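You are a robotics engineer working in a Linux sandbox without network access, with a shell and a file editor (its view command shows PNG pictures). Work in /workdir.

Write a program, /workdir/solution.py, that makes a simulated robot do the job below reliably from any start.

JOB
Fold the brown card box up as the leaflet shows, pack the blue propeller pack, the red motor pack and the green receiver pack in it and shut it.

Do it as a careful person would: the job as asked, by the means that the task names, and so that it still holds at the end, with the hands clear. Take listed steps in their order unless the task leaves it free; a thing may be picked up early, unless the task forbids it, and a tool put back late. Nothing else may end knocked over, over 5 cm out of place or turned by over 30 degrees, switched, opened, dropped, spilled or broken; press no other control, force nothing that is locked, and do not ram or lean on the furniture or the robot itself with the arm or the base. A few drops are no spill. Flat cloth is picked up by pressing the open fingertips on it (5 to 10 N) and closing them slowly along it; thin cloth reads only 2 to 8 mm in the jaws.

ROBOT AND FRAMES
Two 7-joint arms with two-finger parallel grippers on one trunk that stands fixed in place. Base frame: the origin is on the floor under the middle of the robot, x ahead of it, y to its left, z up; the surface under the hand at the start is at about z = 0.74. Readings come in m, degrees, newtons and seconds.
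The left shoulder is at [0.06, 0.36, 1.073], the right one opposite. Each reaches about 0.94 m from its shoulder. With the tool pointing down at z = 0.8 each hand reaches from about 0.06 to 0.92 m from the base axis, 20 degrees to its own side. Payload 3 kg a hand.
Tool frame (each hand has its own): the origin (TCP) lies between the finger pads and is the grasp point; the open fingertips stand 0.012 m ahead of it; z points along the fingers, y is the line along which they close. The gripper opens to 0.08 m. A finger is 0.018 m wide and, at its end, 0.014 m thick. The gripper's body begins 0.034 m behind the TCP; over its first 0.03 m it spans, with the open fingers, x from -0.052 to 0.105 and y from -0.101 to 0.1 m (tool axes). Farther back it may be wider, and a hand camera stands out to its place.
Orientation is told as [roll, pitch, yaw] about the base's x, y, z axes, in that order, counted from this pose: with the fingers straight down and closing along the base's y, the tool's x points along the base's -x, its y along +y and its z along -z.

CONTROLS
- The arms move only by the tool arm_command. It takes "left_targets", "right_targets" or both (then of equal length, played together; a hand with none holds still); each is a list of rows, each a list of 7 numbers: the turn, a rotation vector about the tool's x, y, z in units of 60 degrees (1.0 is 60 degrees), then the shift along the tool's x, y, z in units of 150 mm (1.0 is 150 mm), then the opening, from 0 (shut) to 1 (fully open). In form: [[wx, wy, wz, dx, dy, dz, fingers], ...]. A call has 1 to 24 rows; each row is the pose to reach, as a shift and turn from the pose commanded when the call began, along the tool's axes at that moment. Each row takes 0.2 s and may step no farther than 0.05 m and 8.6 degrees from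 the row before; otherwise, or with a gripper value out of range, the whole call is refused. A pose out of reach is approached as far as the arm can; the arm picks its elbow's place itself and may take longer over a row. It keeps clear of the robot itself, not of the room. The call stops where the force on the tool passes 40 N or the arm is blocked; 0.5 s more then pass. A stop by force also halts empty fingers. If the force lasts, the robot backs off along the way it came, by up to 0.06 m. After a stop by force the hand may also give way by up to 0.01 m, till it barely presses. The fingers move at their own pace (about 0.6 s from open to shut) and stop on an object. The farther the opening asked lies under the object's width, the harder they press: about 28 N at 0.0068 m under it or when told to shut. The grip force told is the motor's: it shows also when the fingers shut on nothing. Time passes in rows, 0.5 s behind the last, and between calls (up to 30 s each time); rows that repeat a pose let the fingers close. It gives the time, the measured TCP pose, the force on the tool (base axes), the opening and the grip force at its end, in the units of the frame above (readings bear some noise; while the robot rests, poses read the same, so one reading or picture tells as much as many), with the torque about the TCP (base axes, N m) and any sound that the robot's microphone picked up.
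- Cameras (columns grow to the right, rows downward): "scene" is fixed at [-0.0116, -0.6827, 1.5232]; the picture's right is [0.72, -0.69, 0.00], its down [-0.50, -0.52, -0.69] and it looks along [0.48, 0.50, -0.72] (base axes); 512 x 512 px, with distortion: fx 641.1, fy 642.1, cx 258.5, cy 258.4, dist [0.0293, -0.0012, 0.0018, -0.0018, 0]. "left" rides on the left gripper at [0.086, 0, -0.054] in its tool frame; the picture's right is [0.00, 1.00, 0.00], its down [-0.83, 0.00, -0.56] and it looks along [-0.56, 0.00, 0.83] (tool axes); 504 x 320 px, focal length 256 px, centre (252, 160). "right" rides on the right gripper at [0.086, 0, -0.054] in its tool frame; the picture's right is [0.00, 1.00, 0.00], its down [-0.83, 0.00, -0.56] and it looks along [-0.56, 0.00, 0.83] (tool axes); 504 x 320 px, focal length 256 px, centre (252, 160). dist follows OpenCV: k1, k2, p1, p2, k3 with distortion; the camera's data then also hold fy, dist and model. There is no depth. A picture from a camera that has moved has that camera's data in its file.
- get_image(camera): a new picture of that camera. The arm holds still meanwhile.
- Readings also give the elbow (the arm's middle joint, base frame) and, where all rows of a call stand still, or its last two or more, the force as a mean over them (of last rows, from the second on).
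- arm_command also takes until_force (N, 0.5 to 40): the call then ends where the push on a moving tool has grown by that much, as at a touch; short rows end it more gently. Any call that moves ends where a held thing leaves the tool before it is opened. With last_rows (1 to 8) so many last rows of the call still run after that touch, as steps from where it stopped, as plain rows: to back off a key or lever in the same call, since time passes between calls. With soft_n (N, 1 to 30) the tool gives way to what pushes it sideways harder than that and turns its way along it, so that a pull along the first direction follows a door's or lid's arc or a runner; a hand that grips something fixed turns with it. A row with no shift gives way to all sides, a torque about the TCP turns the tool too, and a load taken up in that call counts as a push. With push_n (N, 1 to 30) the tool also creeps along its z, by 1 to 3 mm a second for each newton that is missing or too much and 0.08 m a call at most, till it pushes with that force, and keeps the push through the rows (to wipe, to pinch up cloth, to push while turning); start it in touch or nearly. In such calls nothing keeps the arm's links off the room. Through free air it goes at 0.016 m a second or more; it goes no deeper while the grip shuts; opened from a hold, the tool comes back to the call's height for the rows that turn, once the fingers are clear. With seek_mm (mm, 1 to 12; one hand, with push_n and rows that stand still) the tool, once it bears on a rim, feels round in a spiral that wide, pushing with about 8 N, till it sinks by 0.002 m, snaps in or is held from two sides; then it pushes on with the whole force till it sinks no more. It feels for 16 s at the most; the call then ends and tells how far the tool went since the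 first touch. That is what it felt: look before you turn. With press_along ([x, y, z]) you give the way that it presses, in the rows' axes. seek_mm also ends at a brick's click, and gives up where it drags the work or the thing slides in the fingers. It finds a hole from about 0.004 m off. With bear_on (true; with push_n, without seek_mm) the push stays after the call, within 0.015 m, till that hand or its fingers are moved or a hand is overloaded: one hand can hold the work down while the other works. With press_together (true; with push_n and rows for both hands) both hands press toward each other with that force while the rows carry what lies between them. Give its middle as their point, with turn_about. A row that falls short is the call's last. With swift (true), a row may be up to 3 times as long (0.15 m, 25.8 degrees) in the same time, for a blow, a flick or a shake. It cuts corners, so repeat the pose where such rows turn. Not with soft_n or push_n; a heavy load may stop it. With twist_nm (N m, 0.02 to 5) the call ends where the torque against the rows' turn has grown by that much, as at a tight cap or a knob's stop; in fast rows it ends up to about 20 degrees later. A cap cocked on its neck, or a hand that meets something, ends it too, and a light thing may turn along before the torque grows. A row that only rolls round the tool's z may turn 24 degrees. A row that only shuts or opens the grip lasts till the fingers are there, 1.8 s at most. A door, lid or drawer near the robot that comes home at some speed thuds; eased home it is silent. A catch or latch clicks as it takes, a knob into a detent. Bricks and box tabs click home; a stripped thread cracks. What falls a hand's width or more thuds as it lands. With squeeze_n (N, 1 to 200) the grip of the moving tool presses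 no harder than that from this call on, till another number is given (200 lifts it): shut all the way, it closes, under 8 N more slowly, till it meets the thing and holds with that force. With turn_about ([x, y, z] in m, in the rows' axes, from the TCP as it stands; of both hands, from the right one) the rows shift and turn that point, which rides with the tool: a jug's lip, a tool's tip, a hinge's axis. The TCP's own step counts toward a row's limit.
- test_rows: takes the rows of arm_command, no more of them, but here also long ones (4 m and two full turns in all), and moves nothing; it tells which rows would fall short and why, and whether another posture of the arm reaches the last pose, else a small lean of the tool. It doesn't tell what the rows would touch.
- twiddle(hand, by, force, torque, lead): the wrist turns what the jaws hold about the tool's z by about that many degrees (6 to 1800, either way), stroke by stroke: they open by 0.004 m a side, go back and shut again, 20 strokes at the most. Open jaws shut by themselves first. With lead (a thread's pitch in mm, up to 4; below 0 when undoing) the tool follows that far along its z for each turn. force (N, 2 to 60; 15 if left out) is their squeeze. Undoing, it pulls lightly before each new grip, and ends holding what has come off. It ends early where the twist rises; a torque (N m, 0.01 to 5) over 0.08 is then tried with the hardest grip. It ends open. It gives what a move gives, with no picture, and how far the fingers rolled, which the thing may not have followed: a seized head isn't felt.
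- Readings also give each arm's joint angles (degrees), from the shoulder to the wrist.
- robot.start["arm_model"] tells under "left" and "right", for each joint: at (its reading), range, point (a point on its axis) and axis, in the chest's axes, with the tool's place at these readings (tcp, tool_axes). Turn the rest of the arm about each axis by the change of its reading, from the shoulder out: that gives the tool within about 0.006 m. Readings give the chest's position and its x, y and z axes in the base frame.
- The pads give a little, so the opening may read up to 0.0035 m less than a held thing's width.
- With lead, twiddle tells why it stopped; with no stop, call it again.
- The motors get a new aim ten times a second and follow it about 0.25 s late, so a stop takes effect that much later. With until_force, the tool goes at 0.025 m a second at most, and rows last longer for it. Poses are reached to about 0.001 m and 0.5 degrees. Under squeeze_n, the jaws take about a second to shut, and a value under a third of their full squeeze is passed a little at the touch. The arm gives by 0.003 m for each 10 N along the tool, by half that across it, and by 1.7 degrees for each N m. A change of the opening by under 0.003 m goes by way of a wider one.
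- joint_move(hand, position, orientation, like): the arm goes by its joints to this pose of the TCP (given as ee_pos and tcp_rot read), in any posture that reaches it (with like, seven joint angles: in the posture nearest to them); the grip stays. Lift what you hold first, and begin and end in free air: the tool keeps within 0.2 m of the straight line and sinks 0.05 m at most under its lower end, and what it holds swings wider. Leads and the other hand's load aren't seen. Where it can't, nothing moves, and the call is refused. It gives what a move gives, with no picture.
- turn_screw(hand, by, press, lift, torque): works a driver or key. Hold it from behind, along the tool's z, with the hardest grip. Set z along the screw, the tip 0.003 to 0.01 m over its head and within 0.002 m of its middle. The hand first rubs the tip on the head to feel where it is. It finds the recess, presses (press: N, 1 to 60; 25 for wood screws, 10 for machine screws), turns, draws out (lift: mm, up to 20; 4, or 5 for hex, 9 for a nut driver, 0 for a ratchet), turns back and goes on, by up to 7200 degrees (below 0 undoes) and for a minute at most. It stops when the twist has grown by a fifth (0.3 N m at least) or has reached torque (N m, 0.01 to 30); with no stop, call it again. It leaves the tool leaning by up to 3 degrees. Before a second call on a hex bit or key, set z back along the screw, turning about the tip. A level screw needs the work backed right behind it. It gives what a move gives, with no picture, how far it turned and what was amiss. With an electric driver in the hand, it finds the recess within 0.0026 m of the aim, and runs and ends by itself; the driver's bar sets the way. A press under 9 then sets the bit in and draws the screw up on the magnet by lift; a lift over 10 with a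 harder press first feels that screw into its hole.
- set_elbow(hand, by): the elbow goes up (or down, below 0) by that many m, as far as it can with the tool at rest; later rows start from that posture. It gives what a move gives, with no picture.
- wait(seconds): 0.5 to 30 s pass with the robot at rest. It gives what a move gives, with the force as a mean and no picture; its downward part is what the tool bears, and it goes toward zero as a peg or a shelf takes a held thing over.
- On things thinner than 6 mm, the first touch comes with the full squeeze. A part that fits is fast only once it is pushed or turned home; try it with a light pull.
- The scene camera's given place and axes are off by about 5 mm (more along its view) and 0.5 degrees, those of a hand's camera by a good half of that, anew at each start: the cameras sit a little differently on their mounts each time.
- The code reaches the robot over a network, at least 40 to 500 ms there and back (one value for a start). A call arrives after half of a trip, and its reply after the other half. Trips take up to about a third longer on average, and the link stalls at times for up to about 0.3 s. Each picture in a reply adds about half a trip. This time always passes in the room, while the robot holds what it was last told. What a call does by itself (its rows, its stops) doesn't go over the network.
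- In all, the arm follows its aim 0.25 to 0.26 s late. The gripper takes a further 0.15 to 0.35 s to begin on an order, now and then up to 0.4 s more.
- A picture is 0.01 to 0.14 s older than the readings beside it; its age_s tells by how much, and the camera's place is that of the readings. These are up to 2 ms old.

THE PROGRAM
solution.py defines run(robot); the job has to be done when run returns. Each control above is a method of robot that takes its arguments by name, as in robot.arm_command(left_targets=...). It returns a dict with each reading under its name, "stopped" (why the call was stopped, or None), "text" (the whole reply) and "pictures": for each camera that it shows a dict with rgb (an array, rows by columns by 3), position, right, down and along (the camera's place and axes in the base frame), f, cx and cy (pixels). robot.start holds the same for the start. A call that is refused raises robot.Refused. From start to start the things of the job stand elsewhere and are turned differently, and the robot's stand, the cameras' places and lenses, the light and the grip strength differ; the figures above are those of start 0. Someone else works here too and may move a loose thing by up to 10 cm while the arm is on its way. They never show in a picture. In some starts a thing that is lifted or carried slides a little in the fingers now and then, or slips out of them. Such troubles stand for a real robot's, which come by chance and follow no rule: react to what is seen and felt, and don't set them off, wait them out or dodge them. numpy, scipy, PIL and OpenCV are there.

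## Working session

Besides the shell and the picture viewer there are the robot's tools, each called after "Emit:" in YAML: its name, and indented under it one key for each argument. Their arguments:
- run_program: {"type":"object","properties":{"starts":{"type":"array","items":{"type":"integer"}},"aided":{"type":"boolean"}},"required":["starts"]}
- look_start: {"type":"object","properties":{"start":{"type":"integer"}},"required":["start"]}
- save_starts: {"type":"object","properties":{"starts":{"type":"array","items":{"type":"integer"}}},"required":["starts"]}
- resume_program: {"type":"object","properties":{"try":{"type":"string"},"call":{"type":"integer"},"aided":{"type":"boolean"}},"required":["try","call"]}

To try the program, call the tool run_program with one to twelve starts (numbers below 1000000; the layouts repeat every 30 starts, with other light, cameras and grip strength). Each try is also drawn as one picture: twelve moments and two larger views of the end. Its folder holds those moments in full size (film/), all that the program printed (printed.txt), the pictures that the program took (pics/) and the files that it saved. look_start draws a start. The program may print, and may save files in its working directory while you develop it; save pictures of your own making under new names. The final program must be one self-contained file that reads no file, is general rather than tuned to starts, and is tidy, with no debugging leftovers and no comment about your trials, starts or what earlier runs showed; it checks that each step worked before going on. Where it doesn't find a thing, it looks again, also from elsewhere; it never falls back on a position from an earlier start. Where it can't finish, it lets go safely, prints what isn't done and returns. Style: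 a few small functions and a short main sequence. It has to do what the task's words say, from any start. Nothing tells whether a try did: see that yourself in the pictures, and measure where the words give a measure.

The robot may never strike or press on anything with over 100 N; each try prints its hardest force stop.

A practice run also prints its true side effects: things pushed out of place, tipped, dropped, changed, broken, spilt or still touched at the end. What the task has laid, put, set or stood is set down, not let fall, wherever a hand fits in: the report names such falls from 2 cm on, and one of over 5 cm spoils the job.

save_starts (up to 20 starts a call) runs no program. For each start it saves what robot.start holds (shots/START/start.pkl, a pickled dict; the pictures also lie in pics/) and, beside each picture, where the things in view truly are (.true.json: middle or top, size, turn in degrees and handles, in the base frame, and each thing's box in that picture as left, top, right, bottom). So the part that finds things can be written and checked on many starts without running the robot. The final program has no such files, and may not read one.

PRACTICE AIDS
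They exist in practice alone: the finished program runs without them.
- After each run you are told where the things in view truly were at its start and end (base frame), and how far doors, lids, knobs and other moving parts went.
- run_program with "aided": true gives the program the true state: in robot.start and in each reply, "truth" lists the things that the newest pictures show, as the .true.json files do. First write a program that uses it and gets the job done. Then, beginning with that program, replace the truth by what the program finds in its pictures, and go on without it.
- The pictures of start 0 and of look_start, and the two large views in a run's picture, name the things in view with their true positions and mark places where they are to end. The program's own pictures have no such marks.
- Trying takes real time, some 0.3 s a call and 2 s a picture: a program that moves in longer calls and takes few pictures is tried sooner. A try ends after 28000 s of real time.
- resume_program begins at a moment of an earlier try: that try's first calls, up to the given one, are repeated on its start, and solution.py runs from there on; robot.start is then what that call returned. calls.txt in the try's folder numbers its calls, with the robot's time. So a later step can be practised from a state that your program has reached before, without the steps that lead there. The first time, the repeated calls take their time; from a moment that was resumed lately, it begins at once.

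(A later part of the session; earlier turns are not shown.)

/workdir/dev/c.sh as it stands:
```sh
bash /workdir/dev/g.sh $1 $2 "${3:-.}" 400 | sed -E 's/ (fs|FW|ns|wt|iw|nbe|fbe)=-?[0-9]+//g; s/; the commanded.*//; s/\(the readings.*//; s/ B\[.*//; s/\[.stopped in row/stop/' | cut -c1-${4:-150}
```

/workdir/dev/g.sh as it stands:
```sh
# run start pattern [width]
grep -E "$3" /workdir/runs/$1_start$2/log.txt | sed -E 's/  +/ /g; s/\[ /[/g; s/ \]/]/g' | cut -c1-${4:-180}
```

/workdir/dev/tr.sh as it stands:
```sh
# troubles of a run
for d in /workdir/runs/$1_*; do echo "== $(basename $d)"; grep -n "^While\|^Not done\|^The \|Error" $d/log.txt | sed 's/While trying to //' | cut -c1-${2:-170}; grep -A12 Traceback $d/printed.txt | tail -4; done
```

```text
truly, at the start (base frame, m): brown card box middle [0.391, -0.208, 0.741], turned -174.0 degrees; blue propeller pack middle [0.362, 0.103, 0.749], turned 23.0 degrees; brown card box inside top [0.392, -0.209, 0.743], turned -174.0 degrees; red motor pack middle [0.542, 0.076, 0.75], turned -159.0 degrees; green receiver pack middle [0.574, 0.143, 0.748], turned 0.0 degrees; box leaflet middle [0.635, -0.201, 0.873], turned -90.0 degrees; label carton middle [0.683, -0.225, 1.249], turned -94.0 degrees; lamp strip carton middle [0.683, -0.317, 1.262], turned -87.0 degrees; brown card box left side middle [0.488, -0.197, 0.741], turned to -0.0 degrees (shut 90.0, open 0.0); brown card box left back ear middle [0.5, -0.308, 0.741], turned to 0.0 degrees (shut 90.0, open 0.0); brown card box back wall middle [0.404, -0.319, 0.741], turned to -0.0 degrees (shut 90.0, open 0.0); brown card box left front ear middle [0.475, -0.085, 0.741], turned to -0.0 degrees (shut 90.0, open 0.0); brown card box left lid wing middle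 [0.502, -0.419, 0.741], turned to 0.0 degrees (shut 90.0, open 0.0); brown card box front wall middle [0.379, -0.096, 0.741], turned to -0.0 degrees (shut 90.0, open 0.0); brown card box right side middle [0.295, -0.218, 0.741], turned to -0.0 degrees (shut 90.0, open 0.0); brown card box lid middle [0.415, -0.426, 0.741], turned to 0.0 degrees (shut 90.0, open 0.0)
truly, at the end (base frame, m): brown card box middle [0.355, 0.076, 0.741], turned 179.0 degrees; brown card box wall top middle [0.356, 0.16, 0.793], turned to 90.4 degrees (shut 90.0, open 0.0); brown card box lid flap middle [0.356, 0.152, 0.772], turned to 87.5 degrees (shut 90.0, open 0.0); brown card box front wall middle [0.356, 0.163, 0.767], turned to 89.4 degrees (shut 90.0, open 0.0); brown card box inner wall middle [0.356, 0.156, 0.767], turned to 88.8 degrees (shut 90.0, open 0.0); brown card box lid middle [0.355, 0.069, 0.793], turned to 92.1 degrees (shut 90.0, open 0.0); brown card box left lid wing middle [0.423, 0.072, 0.773], turned to 88.0 degrees (shut 90.0, open 0.0); brown card box left side middle [0.427, 0.076, 0.767], turned to 89.2 degrees (shut 90.0, open 0.0); brown card box back wall middle [0.354, -0.011, 0.767], turned to 87.6 degrees (shut 90.0, open 0.0); brown card box right lid wing middle [0.287, 0.073, 0.773], turned to 87.8 degrees (shut 90.0, open 0.0); brown card box right side middle [0.283, 0.077, 0.767], turned to 89.2 degrees (shut 90.0, open 0.0); box leaflet middle [0.635, -0.201, 0.873], turned -90.0 degrees; label carton middle [0.683, -0.225, 1.249], turned -94.0 degrees
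truly, parts that move: brown card box left side turns from 90 (shut) to 0 (open) degrees: -0 at the start, -0 to 130 on the way, 89.2 at the end; brown card box left back ear turns from 90 (shut) to 0 (open) degrees: 0 at the start, 0 to 167.5 on the way, 89.6 at the end; brown card box back wall turns from 90 (shut) to 0 (open) degrees: -0 at the start, -0.9 to 90.5 on the way, 87.6 at the end; brown card box left front ear turns from 90 (shut) to 0 (open) degrees: -0 at the start, -0 to 166.1 on the way, 89.6 at the end; brown card box left lid wing turns from 90 (shut) to 0 (open) degrees: 0 at the start, 0 to 170.5 on the way, 88 at the end; brown card box front wall turns from 90 (shut) to 0 (open) degrees: -0 at the start, -0.3 to 90.5 on the way, 89.4 at the end; brown card box right side turns from 90 (shut) to 0 (open) degrees: -0 at the start, -0 to 129.2 on the way, 89.2 at the end; brown card box lid turns from 90 (shut) to 0 (open) degrees: 0 at the start, -4.1 to 92.1 on the way, 92.1 at the end

start 264: the program ran to its end; ended at 882 s after 403 calls; force stops 2, the hardest at 40 N; side effects: none; picture: runs/137_start264/film.png
truly, at the start (base frame, m): brown card box middle [0.5, -0.171, 0.741], turned 161.0 degrees; blue propeller pack middle [0.406, 0.07, 0.749], turned 73.0 degrees; brown card box inside top [0.5, -0.173, 0.743], turned 161.0 degrees; red motor pack middle [0.489, 0.074, 0.75], turned -103.0 degrees; green receiver pack middle [0.578, 0.103, 0.748], turned -74.0 degrees; brown card box left back ear middle [0.555, -0.309, 0.741], turned to 0.0 degrees (shut 90.0, open 0.0); box leaflet middle [0.749, -0.22, 0.873], turned -90.0 degrees; brown card box back wall middle [0.463, -0.277, 0.741], turned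 to 0.0 degrees (shut 90.0, open 0.0); brown card box left side middle [0.592, -0.203, 0.741], turned to 0.0 degrees (shut 90.0, open 0.0); brown card box inner wall middle [0.557, -0.011, 0.741], turned to 0.0 degrees (shut 90.0, open 0.0); label carton middle [0.783, -0.275, 1.249], turned -94.0 degrees; brown card box left lid wing middle [0.509, -0.41, 0.741], turned to 0.0 degrees (shut 90.0, open 0.0); lens carton middle [0.783, -0.191, 1.247], turned -89.0 degrees; brown card box lid middle [0.428, -0.378, 0.741], turned to -0.0 degrees (shut 90.0, open 0.0); brown card box wall top middle [0.547, -0.038, 0.741], turned to 0.0 degrees (shut 90.0, open 0.0); brown card box right back ear middle [0.372, -0.244, 0.741], turned to 0.0 degrees (shut 90.0, open 0.0)
truly, at the end (base frame, m): brown card box middle [0.47, -0.032, 0.741], turned 179.0 degrees; brown card box wall top middle [0.472, 0.052, 0.793], turned to 87.1 degrees (shut 90.0, open 0.0); brown card box lid flap middle [0.472, 0.044, 0.774], turned to 87.8 degrees (shut 90.0, open 0.0); brown card box front wall middle [0.472, 0.055, 0.767], turned to 89.4 degrees (shut 90.0, open 0.0); brown card box inner wall middle [0.472, 0.048, 0.768], turned to 92.0 degrees (shut 90.0, open 0.0); brown card box lid middle [0.47, -0.039, 0.794], turned to 91.8 degrees (shut 90.0, open 0.0); brown card box left lid wing middle [0.537, -0.037, 0.774], turned to 88.5 degrees (shut 90.0, open 0.0); brown card box back wall middle [0.467, -0.119, 0.767], turned to 87.5 degrees (shut 90.0, open 0.0); brown card box left side middle [0.542, -0.033, 0.767], turned to 89.2 degrees (shut 90.0, open 0.0); brown card box right lid wing middle [0.402, -0.033, 0.774], turned to 87.8 degrees (shut 90.0, open 0.0); brown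 card box right side middle [0.398, -0.03, 0.767], turned to 89.2 degrees (shut 90.0, open 0.0); box leaflet middle [0.749, -0.22, 0.873], turned -90.0 degrees; lens carton middle [0.783, -0.191, 1.247], turned -89.0 degrees; label carton middle [0.783, -0.275, 1.249], turned -94.0 degrees
truly, parts that move: brown card box left back ear turns from 90 (shut) to 0 (open) degrees: 0 at the start, 0 to 166.2 on the way, 89.5 at the end; brown card box back wall turns from 90 (shut) to 0 (open) degrees: 0 at the start, -0.8 to 90.5 on the way, 87.5 at the end; brown card box left side turns from 90 (shut) to 0 (open) degrees: 0 at the start, 0 to 122.9 on the way, 89.2 at the end; brown card box inner wall turns from 90 (shut) to 0 (open) degrees: 0 at the start, 0 to 109.1 on the way, 92 at the end; brown card box left lid wing turns from 90 (shut) to 0 (open) degrees: 0 at the start, 0 to 172 on the way, 88.5 at the end; brown card box lid turns from 90 (shut) to 0 (open) degrees: -0 at the start, -2.2 to 91.8 on the way, 91.8 at the end; brown card box wall top turns from 90 (shut) to 0 (open) degrees: 0 at the start, -0.2 to 97.4 on the way, 87.1 at the end; brown card box right back ear turns from 90 (shut) to 0 (open) degrees: 0 at the start, 0 to 165.9 on the way, 89.5 at the end

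start 265: the program ran to its end; ended at 892 s after 399 calls; force stops 1, the hardest at 40 N; side effects: none; picture: runs/137_start265/film.png
truly, at the start (base frame, m): brown card box middle [0.498, -0.179, 0.741], turned 167.0 degrees; blue propeller pack middle [0.423, 0.072, 0.749], turned -144.0 degrees; brown card box inside top [0.498, -0.181, 0.743], turned 167.0 degrees; red motor pack middle [0.651, 0.061, 0.75], turned -60.0 degrees; green receiver pack middle [0.533, 0.141, 0.748], turned -84.0 degrees; brown card box back wall middle [0.473, -0.288, 0.741], turned to -0.0 degrees (shut 90.0, open 0.0); brown card box right back ear middle [0.379, -0.266, 0.741], turned to 0.0 degrees (shut 90.0, open 0.0); brown card box lid middle [0.449, -0.393, 0.741], turned to 0.0 degrees (shut 90.0, open 0.0); brown card box left back ear middle [0.568, -0.309, 0.741], turned to 0.0 degrees (shut 90.0, open 0.0); brown card box right lid wing middle [0.364, -0.377, 0.741], turned to 0.0 degrees (shut 90.0, open 0.0); brown card box left lid wing middle [0.533, -0.415, 0.741], turned to 0.0 degrees (shut 90.0, open 0.0); brown card box right side middle [0.403, -0.157, 0.741], turned to -0.0 degrees (shut 90.0, open 0.0); brown card box left side middle [0.593, -0.2, 0.741], turned to -0.0 degrees (shut 90.0, open 0.0); label carton middle [0.783, -0.275, 1.249], turned -94.0 degrees; box leaflet middle [0.749, -0.22, 0.873], turned -90.0 degrees; brown card box lid flap middle [0.427, -0.493, 0.741], turned to 0.0 degrees (shut 90.0, open 0.0)
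truly, at the end (base frame, m): brown card box middle [0.461, -0.029, 0.741], turned 179.0 degrees; brown card box wall top middle [0.462, 0.054, 0.793], turned to 90.0 degrees (shut 90.0, open 0.0); brown card box lid flap middle [0.462, 0.046, 0.772], turned to 87.5 degrees (shut 90.0, open 0.0); brown card box front wall middle [0.462, 0.058, 0.767], turned to 89.4 degrees (shut 90.0, open 0.0); brown card box inner wall middle [0.462, 0.051, 0.767], turned to 89.2 degrees (shut 90.0, open 0.0); brown card box lid middle [0.46, -0.036, 0.793], turned to 92.1 degrees (shut 90.0, open 0.0); brown card box left lid wing middle [0.528, -0.034, 0.773], turned to 89.2 degrees (shut 90.0, open 0.0); brown card box left side middle [0.532, -0.03, 0.767], turned to 89.2 degrees (shut 90.0, open 0.0); brown card box back wall middle [0.459, -0.117, 0.767], turned to 87.6 degrees (shut 90.0, open 0.0); brown card box right lid wing middle [0.393, -0.032, 0.773], turned to 87.8 degrees (shut 90.0, open 0.0); brown card box right side middle [0.389, -0.028, 0.767], turned to 89.2 degrees (shut 90.0, open 0.0); box leaflet middle [0.749, -0.22, 0.873], turned -90.0 degrees; light switch middle [0.836, 0.16, 1.15], turned to 9.0 degrees (shut -9.0, open 9.0); lens carton middle [0.783, -0.191, 1.247], turned -89.0 degrees; label carton middle [0.783, -0.275, 1.249], turned -94.0 degrees
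truly, parts that move: brown card box back wall turns from 90 (shut) to 0 (open) degrees: -0 at the start, -0.6 to 90.5 on the way, 87.6 at the end; brown card box right back ear turns from 90 (shut) to 0 (open) degrees: 0 at the start, 0 to 166.2 on the way, 89.8 at the end; brown card box lid turns from 90 (shut) to 0 (open) degrees: 0 at the start, -3.6 to 92.1 on the way, 92.1 at the end; brown card box left back ear turns from 90 (shut) to 0 (open) degrees: 0 at the start, 0 to 169.1 on the way, 89.9 at the end; brown card box right lid wing turns from 90 (shut) to 0 (open) degrees: 0 at the start, -0.1 to 169.1 on the way, 87.8 at the end; brown card box left lid wing turns from 90 (shut) to 0 (open) degrees: 0 at the start, 0 to 172 on the way, 89.2 at the end; brown card box right side turns from 90 (shut) to 0 (open) degrees: -0 at the start, -0 to 127 on the way, 89.2 at the end; brown card box left side turns from 90 (shut) to 0 (open) degrees: -0 at the start, -0 to 126.7 on the way, 89.2 at the end

start 266: the program ran to its end; ended at 930 s after 390 calls; force stops 0; side effects: none; picture: runs/137_start266/film.png
truly, at the start (base frame, m): brown card box middle [0.44, -0.206, 0.741], turned 165.0 degrees; blue propeller pack middle [0.53, 0.113, 0.749], turned -64.0 degrees; brown card box inside top [0.439, -0.208, 0.743], turned 165.0 degrees; red motor pack middle [0.627, 0.075, 0.75], turned 32.0 degrees; green receiver pack middle [0.351, 0.115, 0.748], turned 41.0 degrees; label carton middle [0.733, -0.275, 1.249], turned -94.0 degrees; lamp strip carton middle [0.733, -0.367, 1.262], turned -87.0 degrees; connector carton middle [0.733, -0.457, 1.24], turned -92.0 degrees; brown card box left back ear middle [0.505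, -0.339, 0.741], turned to 0.0 degrees (shut 90.0, open 0.0); box leaflet middle [0.699, -0.22, 0.873], turned -90.0 degrees; brown card box back wall middle [0.411, -0.315, 0.741], turned to -0.0 degrees (shut 90.0, open 0.0); brown card box left lid wing middle [0.467, -0.443, 0.741], turned to 0.0 degrees (shut 90.0, open 0.0); brown card box left side middle [0.534, -0.231, 0.741], turned to -0.0 degrees (shut 90.0, open 0.0); brown card box lid middle [0.384, -0.418, 0.741], turned to 0.0 degrees (shut 90.0, open 0.0); brown card box right back ear middle [0.318, -0.289, 0.741], turned to 0.0 degrees (shut 90.0, open 0.0); brown card box inner wall middle [0.483, -0.042, 0.741], turned to 0.0 degrees (shut 90.0, open 0.0)
truly, at the end (base frame, m): brown card box middle [0.421, -0.026, 0.741], turned -180.0 degrees; brown card box wall top middle [0.42, 0.057, 0.793], turned to 90.4 degrees (shut 90.0, open 0.0); brown card box lid flap middle [0.42, 0.049, 0.772], turned to 87.3 degrees (shut 90.0, open 0.0); brown card box front wall middle [0.42, 0.061, 0.767], turned to 89.4 degrees (shut 90.0, open 0.0); brown card box inner wall middle [0.42, 0.053, 0.767], turned to 88.8 degrees (shut 90.0, open 0.0); brown card box lid middle [0.421, -0.033, 0.793], turned to 92.4 degrees (shut 90.0, open 0.0); brown card box left side middle [0.493, -0.026, 0.767], turned to 89.2 degrees (shut 90.0, open 0.0); brown card box back wall middle [0.421, -0.114, 0.767], turned to 87.5 degrees (shut 90.0, open 0.0); brown card box right lid wing middle [0.354, -0.03, 0.773], turned to 89.4 degrees (shut 90.0, open 0.0); brown card box right side middle [0.349, -0.027, 0.767], turned to 89.2 degrees (shut 90.0, open 0.0); box leaflet middle [0.699, -0.22, 0.873], turned -90.0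 degrees; label carton middle [0.733, -0.275, 1.249], turned -94.0 degrees; lamp strip carton middle [0.733, -0.367, 1.262], turned -87.0 degrees
truly, parts that move: brown card box left back ear turns from 90 (shut) to 0 (open) degrees: 0 at the start, 0 to 166.8 on the way, 89.5 at the end; brown card box back wall turns from 90 (shut) to 0 (open) degrees: -0 at the start, -0.8 to 90.5 on the way, 87.5 at the end; brown card box left lid wing turns from 90 (shut) to 0 (open) degrees: 0 at the start, 0 to 171.1 on the way, 88.7 at the end; brown card box left side turns from 90 (shut) to 0 (open) degrees: -0 at the start, -0 to 125.8 on the way, 89.2 at the end; brown card box lid turns from 90 (shut) to 0 (open) degrees: 0 at the start, -2.8 to 92.4 on the way, 92.4 at the end; brown card box right back ear turns from 90 (shut) to 0 (open) degrees: 0 at the start, 0 to 165.7 on the way, 89.5 at the end; brown card box inner wall turns from 90 (shut) to 0 (open) degrees: 0 at the start, 0 to 110 on the way, 88.8 at the end; brown card box right side turns from 90 (shut) to 0 (open) degrees: -0 at the start, -0.1 to 128.6 on the way, 89.2 at the end

start 267: the program ran to its end; ended at 1084 s after 436 calls; force stops 0; side effects: none; picture: runs/137_start267/film.png
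truly, at the start (base frame, m): brown card box middle [0.471, -0.251, 0.741], turned -178.0 degrees; blue propeller pack middle [0.338, 0.022, 0.749], turned -85.0 degrees; brown card box inside top [0.471, -0.252, 0.743], turned -178.0 degrees; red motor pack middle [0.464, -0.004, 0.75], turned 157.0 degrees; green receiver pack middle [0.601, -0.003, 0.748], turned -120.0 degrees; bearing carton middle [0.733, -0.062, 1.243], turned -87.0 degrees; box leaflet middle [0.699, -0.27, 0.873], turned -90.0 degrees; brown card box left back ear middle [0.572, -0.359, 0.741], turned to 0.0 degrees (shut 90.0, open 0.0); brown card box back wall middle [0.475, -0.363, 0.741], turned to -0.0 degrees (shut 90.0, open 0.0); brown card box left lid wing middle [0.565, -0.47, 0.741], turned to 0.0 degrees (shut 90.0, open 0.0); brown card box lid middle [0.478, -0.47, 0.741], turned to 0.0 degrees (shut 90.0, open 0.0); brown card box left side middle [0.569, -0.247, 0.741], turned to -0.0 degrees (shut 90.0, open 0.0); brown card box right back ear middle [0.378, -0.365, 0.741], turned to 0.0 degrees (shut 90.0, open 0.0); brown card box right lid wing middle [0.392, -0.476, 0.741], turned to 0.0 degrees (shut 90.0, open 0.0); brown card box lid flap middle [0.482, -0.572, 0.741], turned to 0.0 degrees (shut 90.0, open 0.0); brown card box right side middle [0.374, -0.254, 0.741], turned to -0.0 degrees (shut 90.0, open 0.0)
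truly, at the end (base frame, m): brown card box middle [0.418, -0.063, 0.741], turned 178.0 degrees; brown card box wall top middle [0.421, 0.02, 0.793], turned to 90.4 degrees (shut 90.0, open 0.0); brown card box lid flap middle [0.421, 0.012, 0.772], turned to 87.9 degrees (shut 90.0, open 0.0); brown card box front wall middle [0.421, 0.024, 0.767], turned to 89.4 degrees (shut 90.0, open 0.0); brown card box inner wall middle [0.421, 0.016, 0.767], turned to 88.8 degrees (shut 90.0, open 0.0); brown card box lid middle [0.418, -0.07, 0.793], turned to 91.8 degrees (shut 90.0, open 0.0); brown card box left lid wing middle [0.485, -0.069, 0.773], turned to 89.6 degrees (shut 90.0, open 0.0); brown card box back wall middle [0.416, -0.151, 0.767], turned to 88.1 degrees (shut 90.0, open 0.0); brown card box left side middle [0.49, -0.065, 0.767], turned to 89.2 degrees (shut 90.0, open 0.0); brown card box right lid wing middle [0.351, -0.065, 0.773], turned to 90.2 degrees (shut 90.0, open 0.0); brown card box right side middle [0.347, -0.061, 0.767], turned to 89.2 degrees (shut 90.0, open 0.0); box leaflet middle [0.699, -0.27, 0.873], turned -90.0 degrees; bearing carton middle [0.733, -0.062, 1.243], turned -87.0 degrees
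truly, parts that move: brown card box left back ear turns from 90 (shut) to 0 (open) degrees: 0 at the start, 0 to 168.2 on the way, 89.7 at the end; brown card box back wall turns from 90 (shut) to 0 (open) degrees: -0 at the start, -0.7 to 90.5 on the way, 88.1 at the end; brown card box left lid wing turns from 90 (shut) to 0 (open) degrees: 0 at the start, 0 to 171 on the way, 89.6 at the end; brown card box lid turns from 90 (shut) to 0 (open) degrees: 0 at the start, -2.4 to 91.8 on the way, 91.8 at the end; brown card box left side turns from 90 (shut) to 0 (open) degrees: -0 at the start, -0 to 126.7 on the way, 89.2 at the end; brown card box right back ear turns from 90 (shut) to 0 (open) degrees: 0 at the start, 0 to 166.6 on the way, 89.7 at the end; brown card box right lid wing turns from 90 (shut) to 0 (open) degrees: 0 at the start, -0.1 to 172 on the way, 90.2 at the end; brown card box lid flap turns from 90 (shut) to 0 (open) degrees: 0 at the start, -1.3 to 109.4 on the way, 87.9 at the end

start 268: the program ran to its end; ended at 901 s after 377 calls; force stops 0; side effects: none; picture: runs/137_start268/film.png
truly, at the start (base frame, m): brown card box middle [0.46, -0.112, 0.741], turned 174.0 degrees; blue propeller pack middle [0.462, 0.225, 0.749], turned 30.0 degrees; brown card box inside top [0.46, -0.114, 0.743], turned 174.0 degrees; red motor pack middle [0.473, 0.14, 0.75], turned 149.0 degrees; green receiver pack middle [0.575, 0.101, 0.748], turned 113.0 degrees; box leaflet middle [0.751, -0.156, 0.873], turned -89.0 degrees; brown card box left back ear middle [0.545, -0.233, 0.741], turned to 0.0 degrees (shut 90.0, open 0.0); brown card box left lid wing middle [0.523, -0.343, 0.741], turned to 0.0 degrees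 (shut 90.0, open 0.0); brown card box left side middle [0.556, -0.122, 0.741], turned to -0.0 degrees (shut 90.0, open 0.0); label carton middle [0.783, -0.175, 1.249], turned -94.0 degrees; brown card box back wall middle [0.448, -0.224, 0.741], turned to -0.0 degrees (shut 90.0, open 0.0); brown card box lid middle [0.437, -0.33, 0.741], turned to 0.0 degrees (shut 90.0, open 0.0); brown card box left front ear middle [0.568, -0.01, 0.741], turned to -0.0 degrees (shut 90.0, open 0.0); brown card box inner wall middle [0.477, 0.056, 0.741], turned to 0.0 degrees (shut 90.0, open 0.0); brown card box lid flap middle [0.427, -0.432, 0.741], turned to 0.0 degrees (shut 90.0, open 0.0); brown card box right back ear middle [0.352, -0.213, 0.741], turned to 0.0 degrees (shut 90.0, open 0.0)
truly, at the end (base frame, m): brown card box middle [0.469, -0.022, 0.741], turned 179.0 degrees; brown card box wall top middle [0.47, 0.062, 0.792], turned to 91.4 degrees (shut 90.0, open 0.0); brown card box lid flap middle [0.47, 0.053, 0.774], turned to 87.8 degrees (shut 90.0, open 0.0); brown card box front wall middle [0.47, 0.065, 0.767], turned to 89.4 degrees (shut 90.0, open 0.0); brown card box inner wall middle [0.47, 0.058, 0.767], turned to 87.8 degrees (shut 90.0, open 0.0); brown card box lid middle [0.468, -0.029, 0.794], turned to 91.7 degrees (shut 90.0, open 0.0); brown card box left lid wing middle [0.536, -0.027, 0.774], turned to 89.5 degrees (shut 90.0, open 0.0); brown card box left side middle [0.54, -0.023, 0.767], turned to 89.3 degrees (shut 90.0, open 0.0); brown card box back wall middle [0.467, -0.11, 0.767], turned to 87.5 degrees (shut 90.0, open 0.0); brown card box right lid wing middle [0.401, -0.024, 0.774], turned to 89.3 degrees (shut 90.0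, open 0.0); brown card box right side middle [0.397, -0.021, 0.767], turned to 89.3 degrees (shut 90.0, open 0.0); box leaflet middle [0.751, -0.156, 0.873], turned -89.0 degrees; label carton middle [0.783, -0.175, 1.249], turned -94.0 degrees
truly, parts that move: brown card box left back ear turns from 90 (shut) to 0 (open) degrees: 0 at the start, 0 to 166.3 on the way, 89.4 at the end; brown card box left lid wing turns from 90 (shut) to 0 (open) degrees: 0 at the start, 0 to 172 on the way, 89.5 at the end; brown card box left side turns from 90 (shut) to 0 (open) degrees: -0 at the start, -0 to 120.6 on the way, 89.3 at the end; brown card box back wall turns from 90 (shut) to 0 (open) degrees: -0 at the start, -0.4 to 90.5 on the way, 87.5 at the end; brown card box lid turns from 90 (shut) to 0 (open) degrees: 0 at the start, -3 to 91.7 on the way, 91.7 at the end; brown card box left front ear turns from 90 (shut) to 0 (open) degrees: -0 at the start, -0 to 165.6 on the way, 89.6 at the end; brown card box inner wall turns from 90 (shut) to 0 (open) degrees: 0 at the start, 0 to 110 on the way, 87.8 at the end; brown card box lid flap turns from 90 (shut) to 0 (open) degrees: 0 at the start, -2.7 to 113.2 on the way, 87.8 at the end
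```

```bash
cd /workdir; bash dev/tr.sh 137
```

```text
== 137_start264
374:The box is folded, packed and shut.
== 137_start265
370:The box is folded, packed and shut.
== 137_start266
361:The box is folded, packed and shut.
== 137_start267
319:fold the flap to 56 degrees: a move was stopped: stopped in row 4 (right hand): the held thing left the tool; the commanded pose is now the measured one
405:The box is folded, packed and shut.
== 137_start268
350:The box is folded, packed and shut.
== 137_start270
173:lock the front wall: the front wall's tabs did not click home
187:lock the front wall: a move was stopped: stopped in row 8 (left hand): the force on the tool passed its limit at 45 N (the readings are from after the stop); the comm
== 137_start271
388:The box is folded, packed and shut.
== 137_start275
139:lock the front wall: a move was stopped: stopped in row 2 (left hand): the held thing left the tool; the commanded pose is now the measured one
414:The box is folded, packed and shut.
== 137_start276
11:lay the blank straight: the blue propeller pack is not in the fingers
373:The box is folded, packed and shut.
== 137_start277
321:fold the flap to 56 degrees: a move was stopped: stopped in row 4 (right hand): the held thing left the tool; the commanded pose is now the measured one
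394:The box is folded, packed and shut.
== 137_start278
348:The box is folded, packed and shut.
== 137_start280
171:turn up the flap's edge: a move was stopped: stopped in row 2 (left hand): the arm was blocked (hand on something outside); the commanded pose is now the measured one
192:turn up the flap's edge: a move was stopped: stopped in row 2 (left hand): the arm was blocked (hand on something outside); the commanded pose is now the measured one
217:turn up the flap's edge: a move was stopped: stopped in row 2 (left hand): the arm was blocked (hand on something outside); the commanded pose is now the measured one
433:The box is folded, packed and shut.
```

```bash
cd /workdir; cat src/motion.py src/fold.py src/vision.py src/main.py > old/final_137.py; sed -n 128,192p runs/137_start270/log.txt | sed -E 's/; the commanded.*//; s/\(the readings.*//; s/\[.stopped in row/stop/; s/the force on the tool passed its//' | cut -c1-200
```

```text
[143] lift_edge:307 L[ -0.3 202.2   0.6] g0.0/0 F[2 2 1] R[ -1.5 -28.5   4.4] g79.7/0 F[-6 -6 31] b[0 0 0]0 fs=65 ns=63 
[144] lift_edge:307 L[ -1.4 202.1   0.6] g0.0/0 F[2 2 0] rF[-6 -5 31] b[0 0 0]0 fs=65 ns=63 
[145] lift_edge:307 L[ -1.4 202.1   0.6] g0.0/0 F[2 8 1] rF[-6 -6 31] b[0 0 0]0 fs=65 ns=63 
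[146] lift_edge:307 L[ -1.4 202.    0.6] g0.0/0 F[-2 12  3] rF[-6 -6 31] b[0 0 0]0 fs=65 ns=63 
[147] lift_edge:309 L[ -0.1 177.4  44.8] g0.0/0 F[0 0 0] rF[-6 -6 31] b[ 0 -1  0]0 fs=65 ns=63 iw=13 
[148] crack:319 L[ -0.6 213.   10.8] g0.0/0 F[1 0 0] rF[-4 -6 30] b[0 0 0]0 fs=65 ns=63 iw=13 
[149] raise_front:383 L[ -0.5 151.5  63.5] g0.4/0 F[-1  3  0] rF[-2 -7 30] b[0 0 0]0 fs=65 ns=63 iw=48 wt=15 FW=23 
[150] raise_front:384 L[-1.5 78.8 81.3] g0.0/0 F[1 1 3] rF[-4 -6 30] b[0 0 0]0 fs=65 ns=63 iw=49 wt=14 FW=78 
[151] raise_front:385 L[  1.1 196.5 109.6] g0.0/0 F[-1  0  0] rF[-4 -6 31] b[0 0 0]0 fs=65 ns=63 iw=25 wt=4 FW=36 
[152] travel:215 L[ 21.3 101.6 168.3] g80.0/0 F[-1  0  0] R[  28.2 -188.2  170. ] g79.7/0 F[1 0 0] b[0 0 0]0 fs=65 iw=25 wt=4 FW=36 
SEE[154] box True 0.96 [ 413.2 -150.7   -0.9] err [ 0.5  0.6 -0.2] FW33/36 wt31/4 iw2/25 B[-78 334] R[  4 295] G[189 306]
[155] travel:215 L[ -1.4 234.3 110.4] g60.2/0 F[-1 -1  0] R[  1.1 -84.1 108.2] g79.7/0 F[0 0 0] b[0 0 0]-0 fs=65 ns=63 iw=25 wt=4 FW=36 
[156] hold_sides:396 R[ -0.4 -82.2  46. ] g27.2/0 F[ 0  0 17] b[0 0 0]-0 fs=91 ns=91 iw=25 wt=4 FW=36 
[157] roll_front:422 L[  0.3 130.3  90.4] g59.7/0 F[1 1 0] rF[-1  0 16] b[0 0 0]-0 fs=92 ns=92 iw=33 wt=8 FW=75 
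[158] roll_front:423 L[-1.7 68.1 56.5] g60.0/1 F[ 0 -1  2] rF[-1 -1 15] b[0 0 0]-0 fs=92 ns=92 iw=79 wt=17 FW=89 
[159] roll_front:424 L[-1.3 70.8 13.4] g36.6/2 F[0 0 7] rF[ 0  0 15] b[0 0 0]-0 fs=92 ns=92 iw=126 wt=12 FW=87 
[160] roll_front:425 L[-0.3 83.2 17.9] g13.2/16 F[0 1 0] R[ -2.  -82.7  48. ] g27.3/0 F[0 0 2] b[0 3 2]-1 t2 bw=2 fs=91 ns=91 iw=128 wt=43 FW=91 
[161] roll_front:427 R[  0.8 -83.8  70.2] g27.5/0 F[ 2 -1  0] b[0 0 4]-0 fs=91 ns=91 iw=122 wt=57 FW=91 
[162] press:434 L[-0.3 83.3 17.4] g8.8/24 F[ 0  0 -1] b[0 0 4]-0 fs=91 ns=91 iw=121 wt=58 FW=90 
[163] press:434 L[ 0.3 81.8 13. ] g8.9/25 F[-1  5 13] b[ 1 -1  0]-0 fs=91 ns=91 iw=120 wt=59 FW=90 
[164] press:434 L[ 0.3 81.7 12.9] g8.9/25 F[-2  5 22] b[ 1 -1  0]-0 fs=91 ns=91 iw=120 wt=60 FW=90 
[165] press:434 L[-1.3 82.6 11.4] g13.4/2 F[1 0 2] b[0 2 0]-0 fs=88 ns=88 iw=119 wt=54 FW=90 
[166] press:434 L[-1.4 82.8 11.3] g8.9/15 F[0 0 0] b[-1  0  0]-0 fs=88 ns=88 iw=121 wt=58 FW=90 
[167] press:434 L[-1.3 82.7 11.3] g8.9/15 F[0 0 0] b[-1  0  0]-0 fs=88 ns=88 iw=120 wt=59 FW=90 
[168] press:434 L[-1.1 82.4 10.9] g8.9/15 F[-3  3 17] b[-1  0  0]-0 fs=88 ns=88 iw=119 wt=60 FW=90 
[169] press:434 L[-1.  82.5 10.9] g8.9/15 F[-6  5 21] b[-1  0  0]-0 fs=88 ns=88 iw=119 wt=61 FW=90 
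[170] press:434 L[-0.8 82.3 11.2] g13.1/1 F[-1  0  3] b[-1  0  0]-0 fs=88 ns=88 iw=117 wt=59 FW=90 
[171] press:434 L[-0.2 80.6 10.4] g10.9/1 F[-4  1 13] b[ 0 -2  0]-0 fs=88 ns=88 iw=114 wt=63 FW=90 
[172] press:434 L[ 0.5 81.3 10.2] g9.0/10 F[-3  0 13] b[ 1 -2  2]-0 t1 fs=88 ns=88 iw=115 wt=65 FW=90 
[173] press:434 L[ 0.6 81.2 10.2] g9.1/26 F[-3  1 13] b[ 1 -2  0]-0 t1 fs=88 ns=88 iw=115 wt=65 FW=90 
[174] press:434 L[ 0.5 79.7 10. ] g12.7/11 F[-2 -1 17] b[ 1 -2  0]-0 t1 fs=88 ns=88 iw=105 wt=70 FW=90 
[175] press:434 L[-1.2 82.5 17.5] g9.3/4 F[ 0  0 -1] b[-1  0  6]-0 fs=88 ns=88 iw=113 wt=67 FW=90 
[176] press:434 L[-0.5 82.2 10.1] g9.3/4 F[-1  1  6] b[ 0 -1  0]-0 fs=88 ns=88 iw=113 wt=67 FW=90 
[177] press:434 L[-0.1 82.1  9.6] g9.5/4 F[-4  3 20] b[ 0 -1  0]-0 fs=88 ns=88 iw=109 wt=71 FW=90 
[178] press:434 L[-1.2 83.2 11.1] g13.4/1 F[0 0 0] b[-1  2  0]-0 fs=88 ns=88 iw=113 wt=61 FW=90 
[179] press:434 L[-1.6 83.3 12. ] g8.8/15 F[0 0 0] b[-1  0  0]-0 fs=88 ns=88 iw=118 wt=62 FW=90 
[180] press:434 L[-1.6 83.3 12. ] g8.8/15 F[0 0 0] b[-1  0  0]-0 fs=88 ns=88 iw=118 wt=62 FW=90 
[181] press:434 L[-0.1 82.3 10.8] g8.8/16 F[-3  2 16] b[ 0 -1  0]-0 fs=88 ns=88 iw=118 wt=62 FW=90 
[182] press:434 L[-0.1 82.2 10.7] g8.9/15 F[-3  5 21] b[ 0 -1  0]-0 fs=88 ns=88 iw=118 wt=62 FW=90 
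[183] press:434 L[-0.1 81.9 10.8] g13.4/0 F[-1 -1  1] b[0 1 0]-0 fs=88 ns=88 iw=111 wt=63 FW=90 
[184] press:434 L[ 0.2 82.4 10.5] g10.2/4 F[-3  3 12] b[1 0 0]-0 fs=88 ns=88 iw=114 wt=64 FW=90 
[185] press:434 L[ 0.4 82.3 10.3] g9.1/11 F[-3  3 14] b[ 1 -1  0]-0 fs=88 ns=88 iw=114 wt=66 FW=90 
[186] press:434 L[ 1.1 81.4 10.3] g8.9/24 F[-3  4 17] b[ 2 -2  0]-0 fs=88 ns=88 iw=114 wt=66 FW=90 
[187] press:434 L[ 1.5 81.   9.8] g12.6/11 F[-2  2 19] b[ 2 -1  0]-0 fs=88 ns=88 iw=106 wt=70 FW=90 
[188] press:434 L[ 1.3 82.  10.3] g28.0/0 F[ 1 -1  7] b[2 0 0]-0 fs=88 ns=88 iw=100 wt=67 FW=89 
While trying to lock the front wall: the front wall's tabs did not click home
[189] let_go:1224 L[ 1.2 82.1 11.1] g41.8/0 F[0 1 3] b[2 3 0]-0 fs=87 ns=87 iw=96 wt=59 FW=89 
[190] let_go:1224 lF[0 1 4] R[  0.3 -84.2  70.2] g42.0/0 F[0 0 0] b[2 3 0]-0 fs=87 ns=87 iw=96 wt=59 FW=89 
[191] travel:215 L[ 23.3 100.2 170.4] g79.9/0 F[ 1 -1  1] R[  28.5 -189.3  169.4] g79.7/0 F[0 0 0] b[ 2 35  0]-1 fs=68 ns=68 iw=69 nfe=86 wt=34 FW=50 ffe=86 
SEE[193] box True 0.97 [ 415.7 -115.9   -1.8] err [ 0.1  0.2 -0.2] FW53/50 wt19/34 iw89/69 fs68/68 ns70/68 B[-84 298] R[ -2 260] G[183 273]
[194] travel:215 L[ -0.5 232.9 108.6] g60.2/0 F[0 0 0] R[  2.5 -82.5 110.2] g79.7/0 F[0 1 0] b[0 0 0]-0 fs=68 ns=68 iw=69 nfe=86 wt=34 FW=50 ffe=86 
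[195] hold_sides:396 R[ -2.1 -85.8  44.5] g23.2/0 F[-4  0 23] b[2 0 0]-0 fs=88 ns=92 iw=69 wt=34 FW=50 
[196] roll_front:419 L[ 0.4 67.1 50.7] g55.8/0 F[1 2 0] rF[-2 -2 22] b[2 0 2]-0 t1 bw=1 fs=89 ns=92 iw=69 wt=34 FW=80 
[197] roll_front:424 L[ 1.8 70.5 33.9] g44.9/20 F[-1  4  2] rF[ 2 -1  7] b[ 2 -2  0]-0 fs=88 ns=92 iw=129 wt=-11 FW=82 stop 13 (left hand):  limit at 46 N 
[198] roll_front:424 rF[1 0 7] b[ 2 -2  0]-0 fs=88 ns=92 iw=129 wt=-11 FW=82 
[199] roll_front:424 L[ 2.8 69.5 34. ] g44.6/20 F[0 2 1] R[  0.2 -85.1  46. ] g23.4/0 F[1 0 6] b[ 3 -3  0]-0 fbe=95 fs=89 nbe=96 ns=92 iw=131 wt=-12 FW=82 stop 8 (left hand):  limit at 42 N 
[200] roll_front:424 rF[0 0 6] b[ 3 -3  0]-0 fbe=95 fs=89 nbe=96 ns=92 iw=132 wt=-13 FW=82 
[201] roll_front:424 L[ 3.7 70.3 33.6] g44.1/24 F[0 1 3] R[  0.5 -84.4  46.1] g23.5/0 F[1 1 4] b[ 3 -4  0]-0 fbe=96 fs=90 nbe=96 ns=92 iw=134 wt=-14 FW=81 stop 8 (left hand):  limit at 45 N 
[202] roll_front:424 rF[1 0 6] b[ 3 -4  0]-0 fbe=96 fs=90 nbe=96 ns=92 iw=134 wt=-14 FW=81 
While trying to lock the front wall: a move was stopped: stopped in row 8 (left hand):  limit at 45 N 
[203] let_go:1224 L[ 3.5 70.5 32.5] g58.1/1 F[0 1 0] rF[ 1 -1  6] b[ 3 -4  0]-0 fbe=96 fs=90 nbe=97 ns=92 iw=82 FW=73 
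[204] let_go:1224 R[  0.8 -84.4  51. ] g36.2/0 F[-2  0 10] b[ 3 -4  0]-0 fbe=96 fs=80 nbe=97 ns=85 iw=81 wt=2 FW=73 
[205] travel:215 L[ 19.  101.  169.4] g79.7/0 F[-1 -1  0] R[  27.  -188.3  170.9] g79.9/0 F[1 0 0] b[  3 -15   0]-0 fs=66 iw=78 wt=4 FW=52 
SEE[207] box True 0.99 [ 418.4 -130.3   -2.3] err [ 0.8  0.3 -0.1] FW52/52 wt7/4 iw78/78 fs67/66 ns67 B[-90 311] R[ -7 274] G[177 289]
[208] let_go:1224 L[ 14.7 115.4 169.4] g79.7/0 F[0 0 0] b[ 0 -1  0]0 fs=66 iw=78 wt=4 FW=52 
```

```bash
cd /workdir; for s in 264 265 271 275 276 278 280; do echo $s; bash dev/c.sh 137 $s "limit at" 130; done; bash dev/c.sh 137 267 "lead_flap" 170 | tail -22 | head -14
```

```text
264
[48] lift_edge:302 lF[-1 0 3] R[138.3 -19.4 0.8] g14.0/1 F[0 0 0] b[0 -1 0]1 stop 7 (right hand): the force on the tool passed its
[49] lift_edge:302 lF[-1 1 2] rF[-1 -1 6] b[0 -2 0]1 ['stopped (right hand): the force on the tool passed its limit at 40 N 
265
[160] roll_front:425 L[-0.4 77.4 17.4] g15.2/17 F[0 1 2] R[2.9 -84.1 48.] g27.0/0 F[-1 0 4] b[1 -3 0]-0 stop 8 (right hand): the f
271
[210] lift_edge:307 lF[0 4 28] R[14.6 -356.7 0.6] g10.1/2 F[-1 0 2] b[0 -1 0]0 stop 4 (right hand): the force on the tool passed i
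275
[17] square_blank:273 L[89.4 162.1 2.7] g0.0/20 F[1 -1 0] R[-76.4 -329.8 4.3] g0.0/20 F[0 0 -1] b[0 0 0]-0 stop 6 (right hand): th
[148] roll_front:425 L[-0.7 84.1 17.3] g10.2/15 F[-1 1 0] R[-0.2 -84.3 48.1] g28.7/0 F[0 1 4] b[-1 2 4]1 t2 bw=2 stop 12 (right ha
[194] travel:215 L[1.4 -200. 5.5] g80.1/0 F[-1 -1 1] R[13.6 -360.5 19.3] g0.0/19 F[-1 1 2] b[0 -2 0]0 f=18 stop 3 (left hand): the
276
[157] roll_front:425 L[0.9 84.2 17.8] g9.1/29 F[0 0 -2] R[0.4 -84.2 49.2] g30.0/0 F[1 0 2] b[0 1 2]-0 t1 bw=1 stop 12 (right hand)
278
[137] roll_front:425 L[-1.4 79.6 14.9] g20.6/14 F[0 3 0] R[0.1 -84.2 48.6] g29.4/0 F[1 0 1] b[0 2 2]0 t1 stop 8 (right hand): the 
280
[185] lift_edge:302 lF[2 0 4] R[13.5 -357.9 3.6] g0.0/17 F[-1 -1 2] b[1 1 0]-0 ['the left wrist leant on something, up to 12 N', '
[199] lift_edge:302 lF[-2 8 30] R[15.1 -357.8 1.1] g10.4/4 F[-8 3 29] b[0 1 0]-0 stop 8 (right hand): the force on the tool passed
[224] lift_edge:307 lF[1 2 27] R[14.3 -354.2 0.6] g0.0/2 F[-2 0 4] b[0 0 0]-0 stop 4 (right hand): the force on the tool passed it
[264] lift_lid:480 lF[1 0 3] R[0.9 -357.9 3.9] g64.0/0 F[0 0 0] b[0 0 -1]1 f=16 stop 10 (right hand): the force on the tool passed
[237] lead_flap:492 lF[-4 0 25] R[28.9 -311.2 47.6] g56.1/0 F[0 1 0] b[-1 0 -1]0 l=-1 f=25 
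[238] lead_flap:493 lF[-3 -1 24] R[31.3 -220.3 183.6] g10.0/1 F[0 -1 1] b[-1 0 -1]0 l=11 f=21 
[239] lead_flap:493 lF[-3 0 24] R[31.4 -220.4 183.5] g10.0/1 F[0 -1 1] b[-1 0 -1]0 l=11 f=21 
[240] lead_flap:495 lF[-2 0 25] R[30.3 -50.6 225.7] g7.2/3 F[-1 -1 0] b[-1 0 0]0 l=10 f=-1 
[241] lead_flap:495 lF[-2 0 25] R[30.7 -212.5 188.1] g9.7/0 F[0 0 0] b[-1 0 0]0 l=2 f=9 
[242] lead_flap:495 lF[-1 0 25] R[29.9 -278.1 125.4] g49.9/0 F[0 0 0] b[-1 0 -1]0 f=9 
[243] lead_flap:496 lF[-1 1 24] R[28.8 -315.3 178.5] g49.9/0 F[0 0 0] b[-1 0 -1]0 f=9 
[338] lead_flap:492 lF[-2 1 25] R[29. -300.7 85.] g55.8/0 F[0 -1 0] b[0 -1 -1]-0 fw=90 l=-2 nw=91 f=8 
[339] lead_flap:493 lF[-2 0 25] R[29.5 -227.6 179.5] g10.0/0 F[0 0 0] b[0 -1 -1]-0 fw=90 l=1 nw=91 f=10 
[340] lead_flap:495 lF[2 -2 -2] R[31.1 -275.7 104.1] g5.0/4 F[1 0 0] b[0 4 2]1 t2 fw=90 nw=91 f=74 stop 10 (right hand): the held thing left the tool
[341] lead_flap:495 lF[0 -1 3] b[0 1 0]-0 fw=90 nw=91 f=72 
[342] lead_flap:495 L[1.4 76.9 59.3] g80.2/0 F[3 -3 25] R[30.8 -288.2 62.3] g4.4/3 F[1 -5 2] b[1 1 -1]-0 fw=90 l=3 nw=91 f=108 stop 8 (right hand): the held thing left th
[343] lead_flap:495 lF[0 1 3] b[1 1 -1]-0 fw=90 l=3 nw=91 f=108 
[344] lead_flap:495 L[1.2 76.1 59.3] g80.2/0 F[0 1 4] R[30.5 -287.4 61.8] g4.3/2 F[1 1 -1] b[1 2 -1]-0 fw=90 l=2 nw=91 f=109 stop 4 (right hand): the held thing left the 
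```

```bash
cd /workdir; grep -E "roll_front|press|raise_front" runs/129_start270/log.txt | sed -E 's/; the commanded.*//; s/\(the readings.*//; s/\[.stopped in row/stop/; s/the force on the tool passed its//; s/ (fs|ns)=[0-9]+//g' | cut -c1-150 | head -40; echo; for d in runs/1[123][0-9]_start*; do [ -f $d/log.txt ] || continue; n=$(grep -c " press:" $d/log.txt); [ $n -gt 0 ] && echo "$(basename $d | sed s/_start/:/) n=$n $(grep ' raise_front:' $d/log.txt | tail -1 | grep -oE '(wt|iw)=[-0-9]+' | sort | tr '\n' ' ')| $(grep ' press:' $d/log.txt | head -1 | grep -oE 'wt=[-0-9]+')"; done | sort -t= -k5 -n | awk '{printf "%s; ", $0}'
```

```text
[185] raise_front:382 L[  0.3 153.   65.7] g0.2/19 F[-3  1  0] rF[ 1 -3 29] b[0 0 0]0 iw=11 wt=37 FW=29 
[186] raise_front:383 L[-0.8 79.4 83.2] g0.2/20 F[-1  1  2] rF[ 0 -4 30] b[0 0 0]0 iw=7 nfe=93 wt=30 FW=86 ffe=94 
[187] raise_front:384 L[  0.7 200.4 110.8] g0.2/20 F[0 0 0] rF[ 1 -4 28] b[0 0 0]0 iw=1 wt=18 FW=41 
[193] roll_front:421 L[  0.  130.9  87.9] g59.7/0 F[0 1 0] rF[-3 -1 15] b[3 0 0]0 iw=4 wt=24 FW=79 
[194] roll_front:422 L[ 0.7 68.6 57.7] g59.7/0 F[0 2 2] rF[-2  0 14] b[4 0 0]0 nbe=93 iw=19 wt=69 FW=90 
[195] roll_front:423 L[-0.1 72.7 13.3] g36.5/0 F[ 0 -2  2] rF[-2  0 13] b[4 0 0]0 nbe=93 iw=56 wt=93 FW=89 
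[196] roll_front:424 L[ 1.2 83.4 19.8] g12.1/15 F[0 1 1] R[ -0.6 -84.2  48.8] g27.3/0 F[0 0 0] b[4 2 2]-1 t2 bw=2 nbe=95 iw=104 wt=70 FW=90 
[197] roll_front:426 R[ -0.3 -83.   70.1] g27.4/0 F[0 0 0] b[4 0 4]0 iw=109 wt=71 FW=90 
[198] press:433 L[ 1.  83.4 17.6] g9.5/3 F[0 0 0] b[4 1 2]0 iw=109 wt=71 FW=90 
[199] press:433 L[ 0.5 82.9  9.7] g9.5/3 F[0 1 4] b[3 0 0]0 iw=105 wt=76 FW=90 
[200] press:433 L[ 1.3 82.2  8.7] g10.3/4 F[-5  5 18] b[4 0 0]0 iw=98 wt=81 FW=90 ['heard: click, click']
[201] press:433 L[-0.1 82.9  8.8] g27.8/0 F[0 0 1] b[3 0 0]0 iw=97 wt=83 FW=90 

137:270 n=27 iw=25 wt=4 | wt=58; 111:5 n=29 iw=4 wt=18 | wt=60; 125:288 n=27 iw=19 wt=4 | wt=60; 112:81 n=10 iw=5 wt=20 | wt=66; 114:112 n=10 iw=3 wt=16 | wt=66; 112:68 n=14 iw=1 wt=19 | wt=69; 125:285 n=4 iw=3 wt=17 | wt=69; 112:77 n=9 iw=10 wt=19 | wt=70; 113:66 n=14 iw=4 wt=18 | wt=70; 113:67 n=9 iw=3 wt=18 | wt=70; 113:70 n=6 iw=6 wt=19 | wt=70; 113:73 n=10 iw=7 wt=16 | wt=70; 113:76 n=4 iw=1 wt=19 | wt=70; 114:69 n=14 iw=4 wt=20 | wt=70; 114:96 n=5 iw=1 wt=19 | wt=70; 116:250 n=14 iw=3 wt=17 | wt=70; 137:266 n=8 iw=1 wt=18 | wt=70; 112:78 n=4 iw=3 wt=18 | wt=71; 113:61 n=4 iw=1 wt=18 | wt=71; 114:122 n=8 iw=5 wt=21 | wt=71; 114:90 n=9 iw=1 wt=21 | wt=71; 116:217 n=4 iw=5 wt=17 | wt=71; 125:282 n=10 iw=5 wt=20 | wt=71; 125:293 n=4 iw=6 wt=18 | wt=71; 129:270 n=4 iw=1 wt=18 | wt=71; 129:271 n=10 iw=1 wt=18 | wt=71; 129:275 n=4 iw=3 wt=17 | wt=71; 137:267 n=4 iw=1 wt=18 | wt=71; 137:268 n=4 iw=4 wt=19 | wt=71; 137:278 n=8 iw=3 wt=18 | wt=71; 112:62 n=5 iw=1 wt=17 | wt=72; 113:105 n=9 iw=3 wt=18 | wt=72; 113:87 n=4 iw=3 wt=16 | wt=72; 114:63 n=9 iw=4 wt=15 | wt=72; 125:286 n=14 iw=3 wt=17 | wt=72; 125:291 n=5 iw=4 wt=18 | wt=72; 129:273 n=5 iw=6 wt=16 | wt=72; 137:264 n=4 iw=4 wt=16 | wt=72; 137:277 n=4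 iw=3 wt=16 | wt=72; 112:80 n=4 iw=3 wt=17 | wt=73; 112:82 n=4 iw=5 wt=22 | wt=73; 114:74 n=4 iw=1 wt=18 | wt=73; 137:271 n=4 iw=3 wt=18 | wt=73; 113:89 n=4 iw=4 wt=16 | wt=74; 114:117 n=4 iw=4 wt=24 | wt=74; 137:280 n=4 iw=18 wt=8 | wt=74; 112:85 n=3 iw=1 wt=19 | wt=75; 116:220 n=4 iw=4 wt=17 | wt=75; 129:281 n=4 iw=3 wt=16 | wt=75; 110:49 n=4 iw=4 wt=19 | wt=76; 111:65 n=8 iw=3 wt=17 | wt=76; 112:71 n=3 iw=1 wt=18 | wt=76; 114:141 n=5 iw=8 wt=17 | wt=76; 112:60 n=3 iw=3 wt=17 | wt=77; 113:111 n=4 iw=3 wt=17 | wt=77; 114:97 n=4 iw=3 wt=16 | wt=77; 125:289 n=5 iw=3 wt=18 | wt=77; 125:290 n=5 iw=5 wt=16 | wt=77; 110:23 n=3 iw=3 wt=18 | wt=78; 112:75 n=9 iw=6 wt=19 | wt=78; 112:88 n=4 iw=1 wt=20 | wt=78; 114:79 n=5 iw=3 wt=20 | wt=78; 116:245 n=5 iw=1 wt=18 | wt=78; 125:283 n=3 iw=3 wt=18 | wt=78; 125:284 n=5 iw=1 wt=17 | wt=78; 125:287 n=6 iw=3 wt=18 | wt=78; 129:272 n=4 iw=4 wt=17 | wt=78; 129:276 n=5 iw=16 wt=8 | wt=78; 129:280 n=3 iw=6 wt=20 | wt=78; 137:276 n=6 iw=3 wt=17 | wt=78; 110:36 n=3 iw=4 wt=17 | wt=79; 116:215 n=3 iw=4 wt=18 | wt=79; 129:274 n=3 iw=3 wt=16 | wt=79; 137:265 n=4 iw=3 wt=17 | wt=79; 111:35 n=3 iw=1 wt=17 | wt=80; 113:72 n=1 iw=6 wt=18 | wt=80; 113:92 n=1 iw=3 wt=19 | wt=80; 114:72 n=3 iw=3 wt=16 | wt=80; 125:292 n=1 iw=5 wt=18 | wt=80; 129:279 n=1 iw=4 wt=17 | wt=80; 137:275 n=1 iw=3 wt=26 | wt=80; 129:277 n=1 iw=4 wt=15 | wt=81; 
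```

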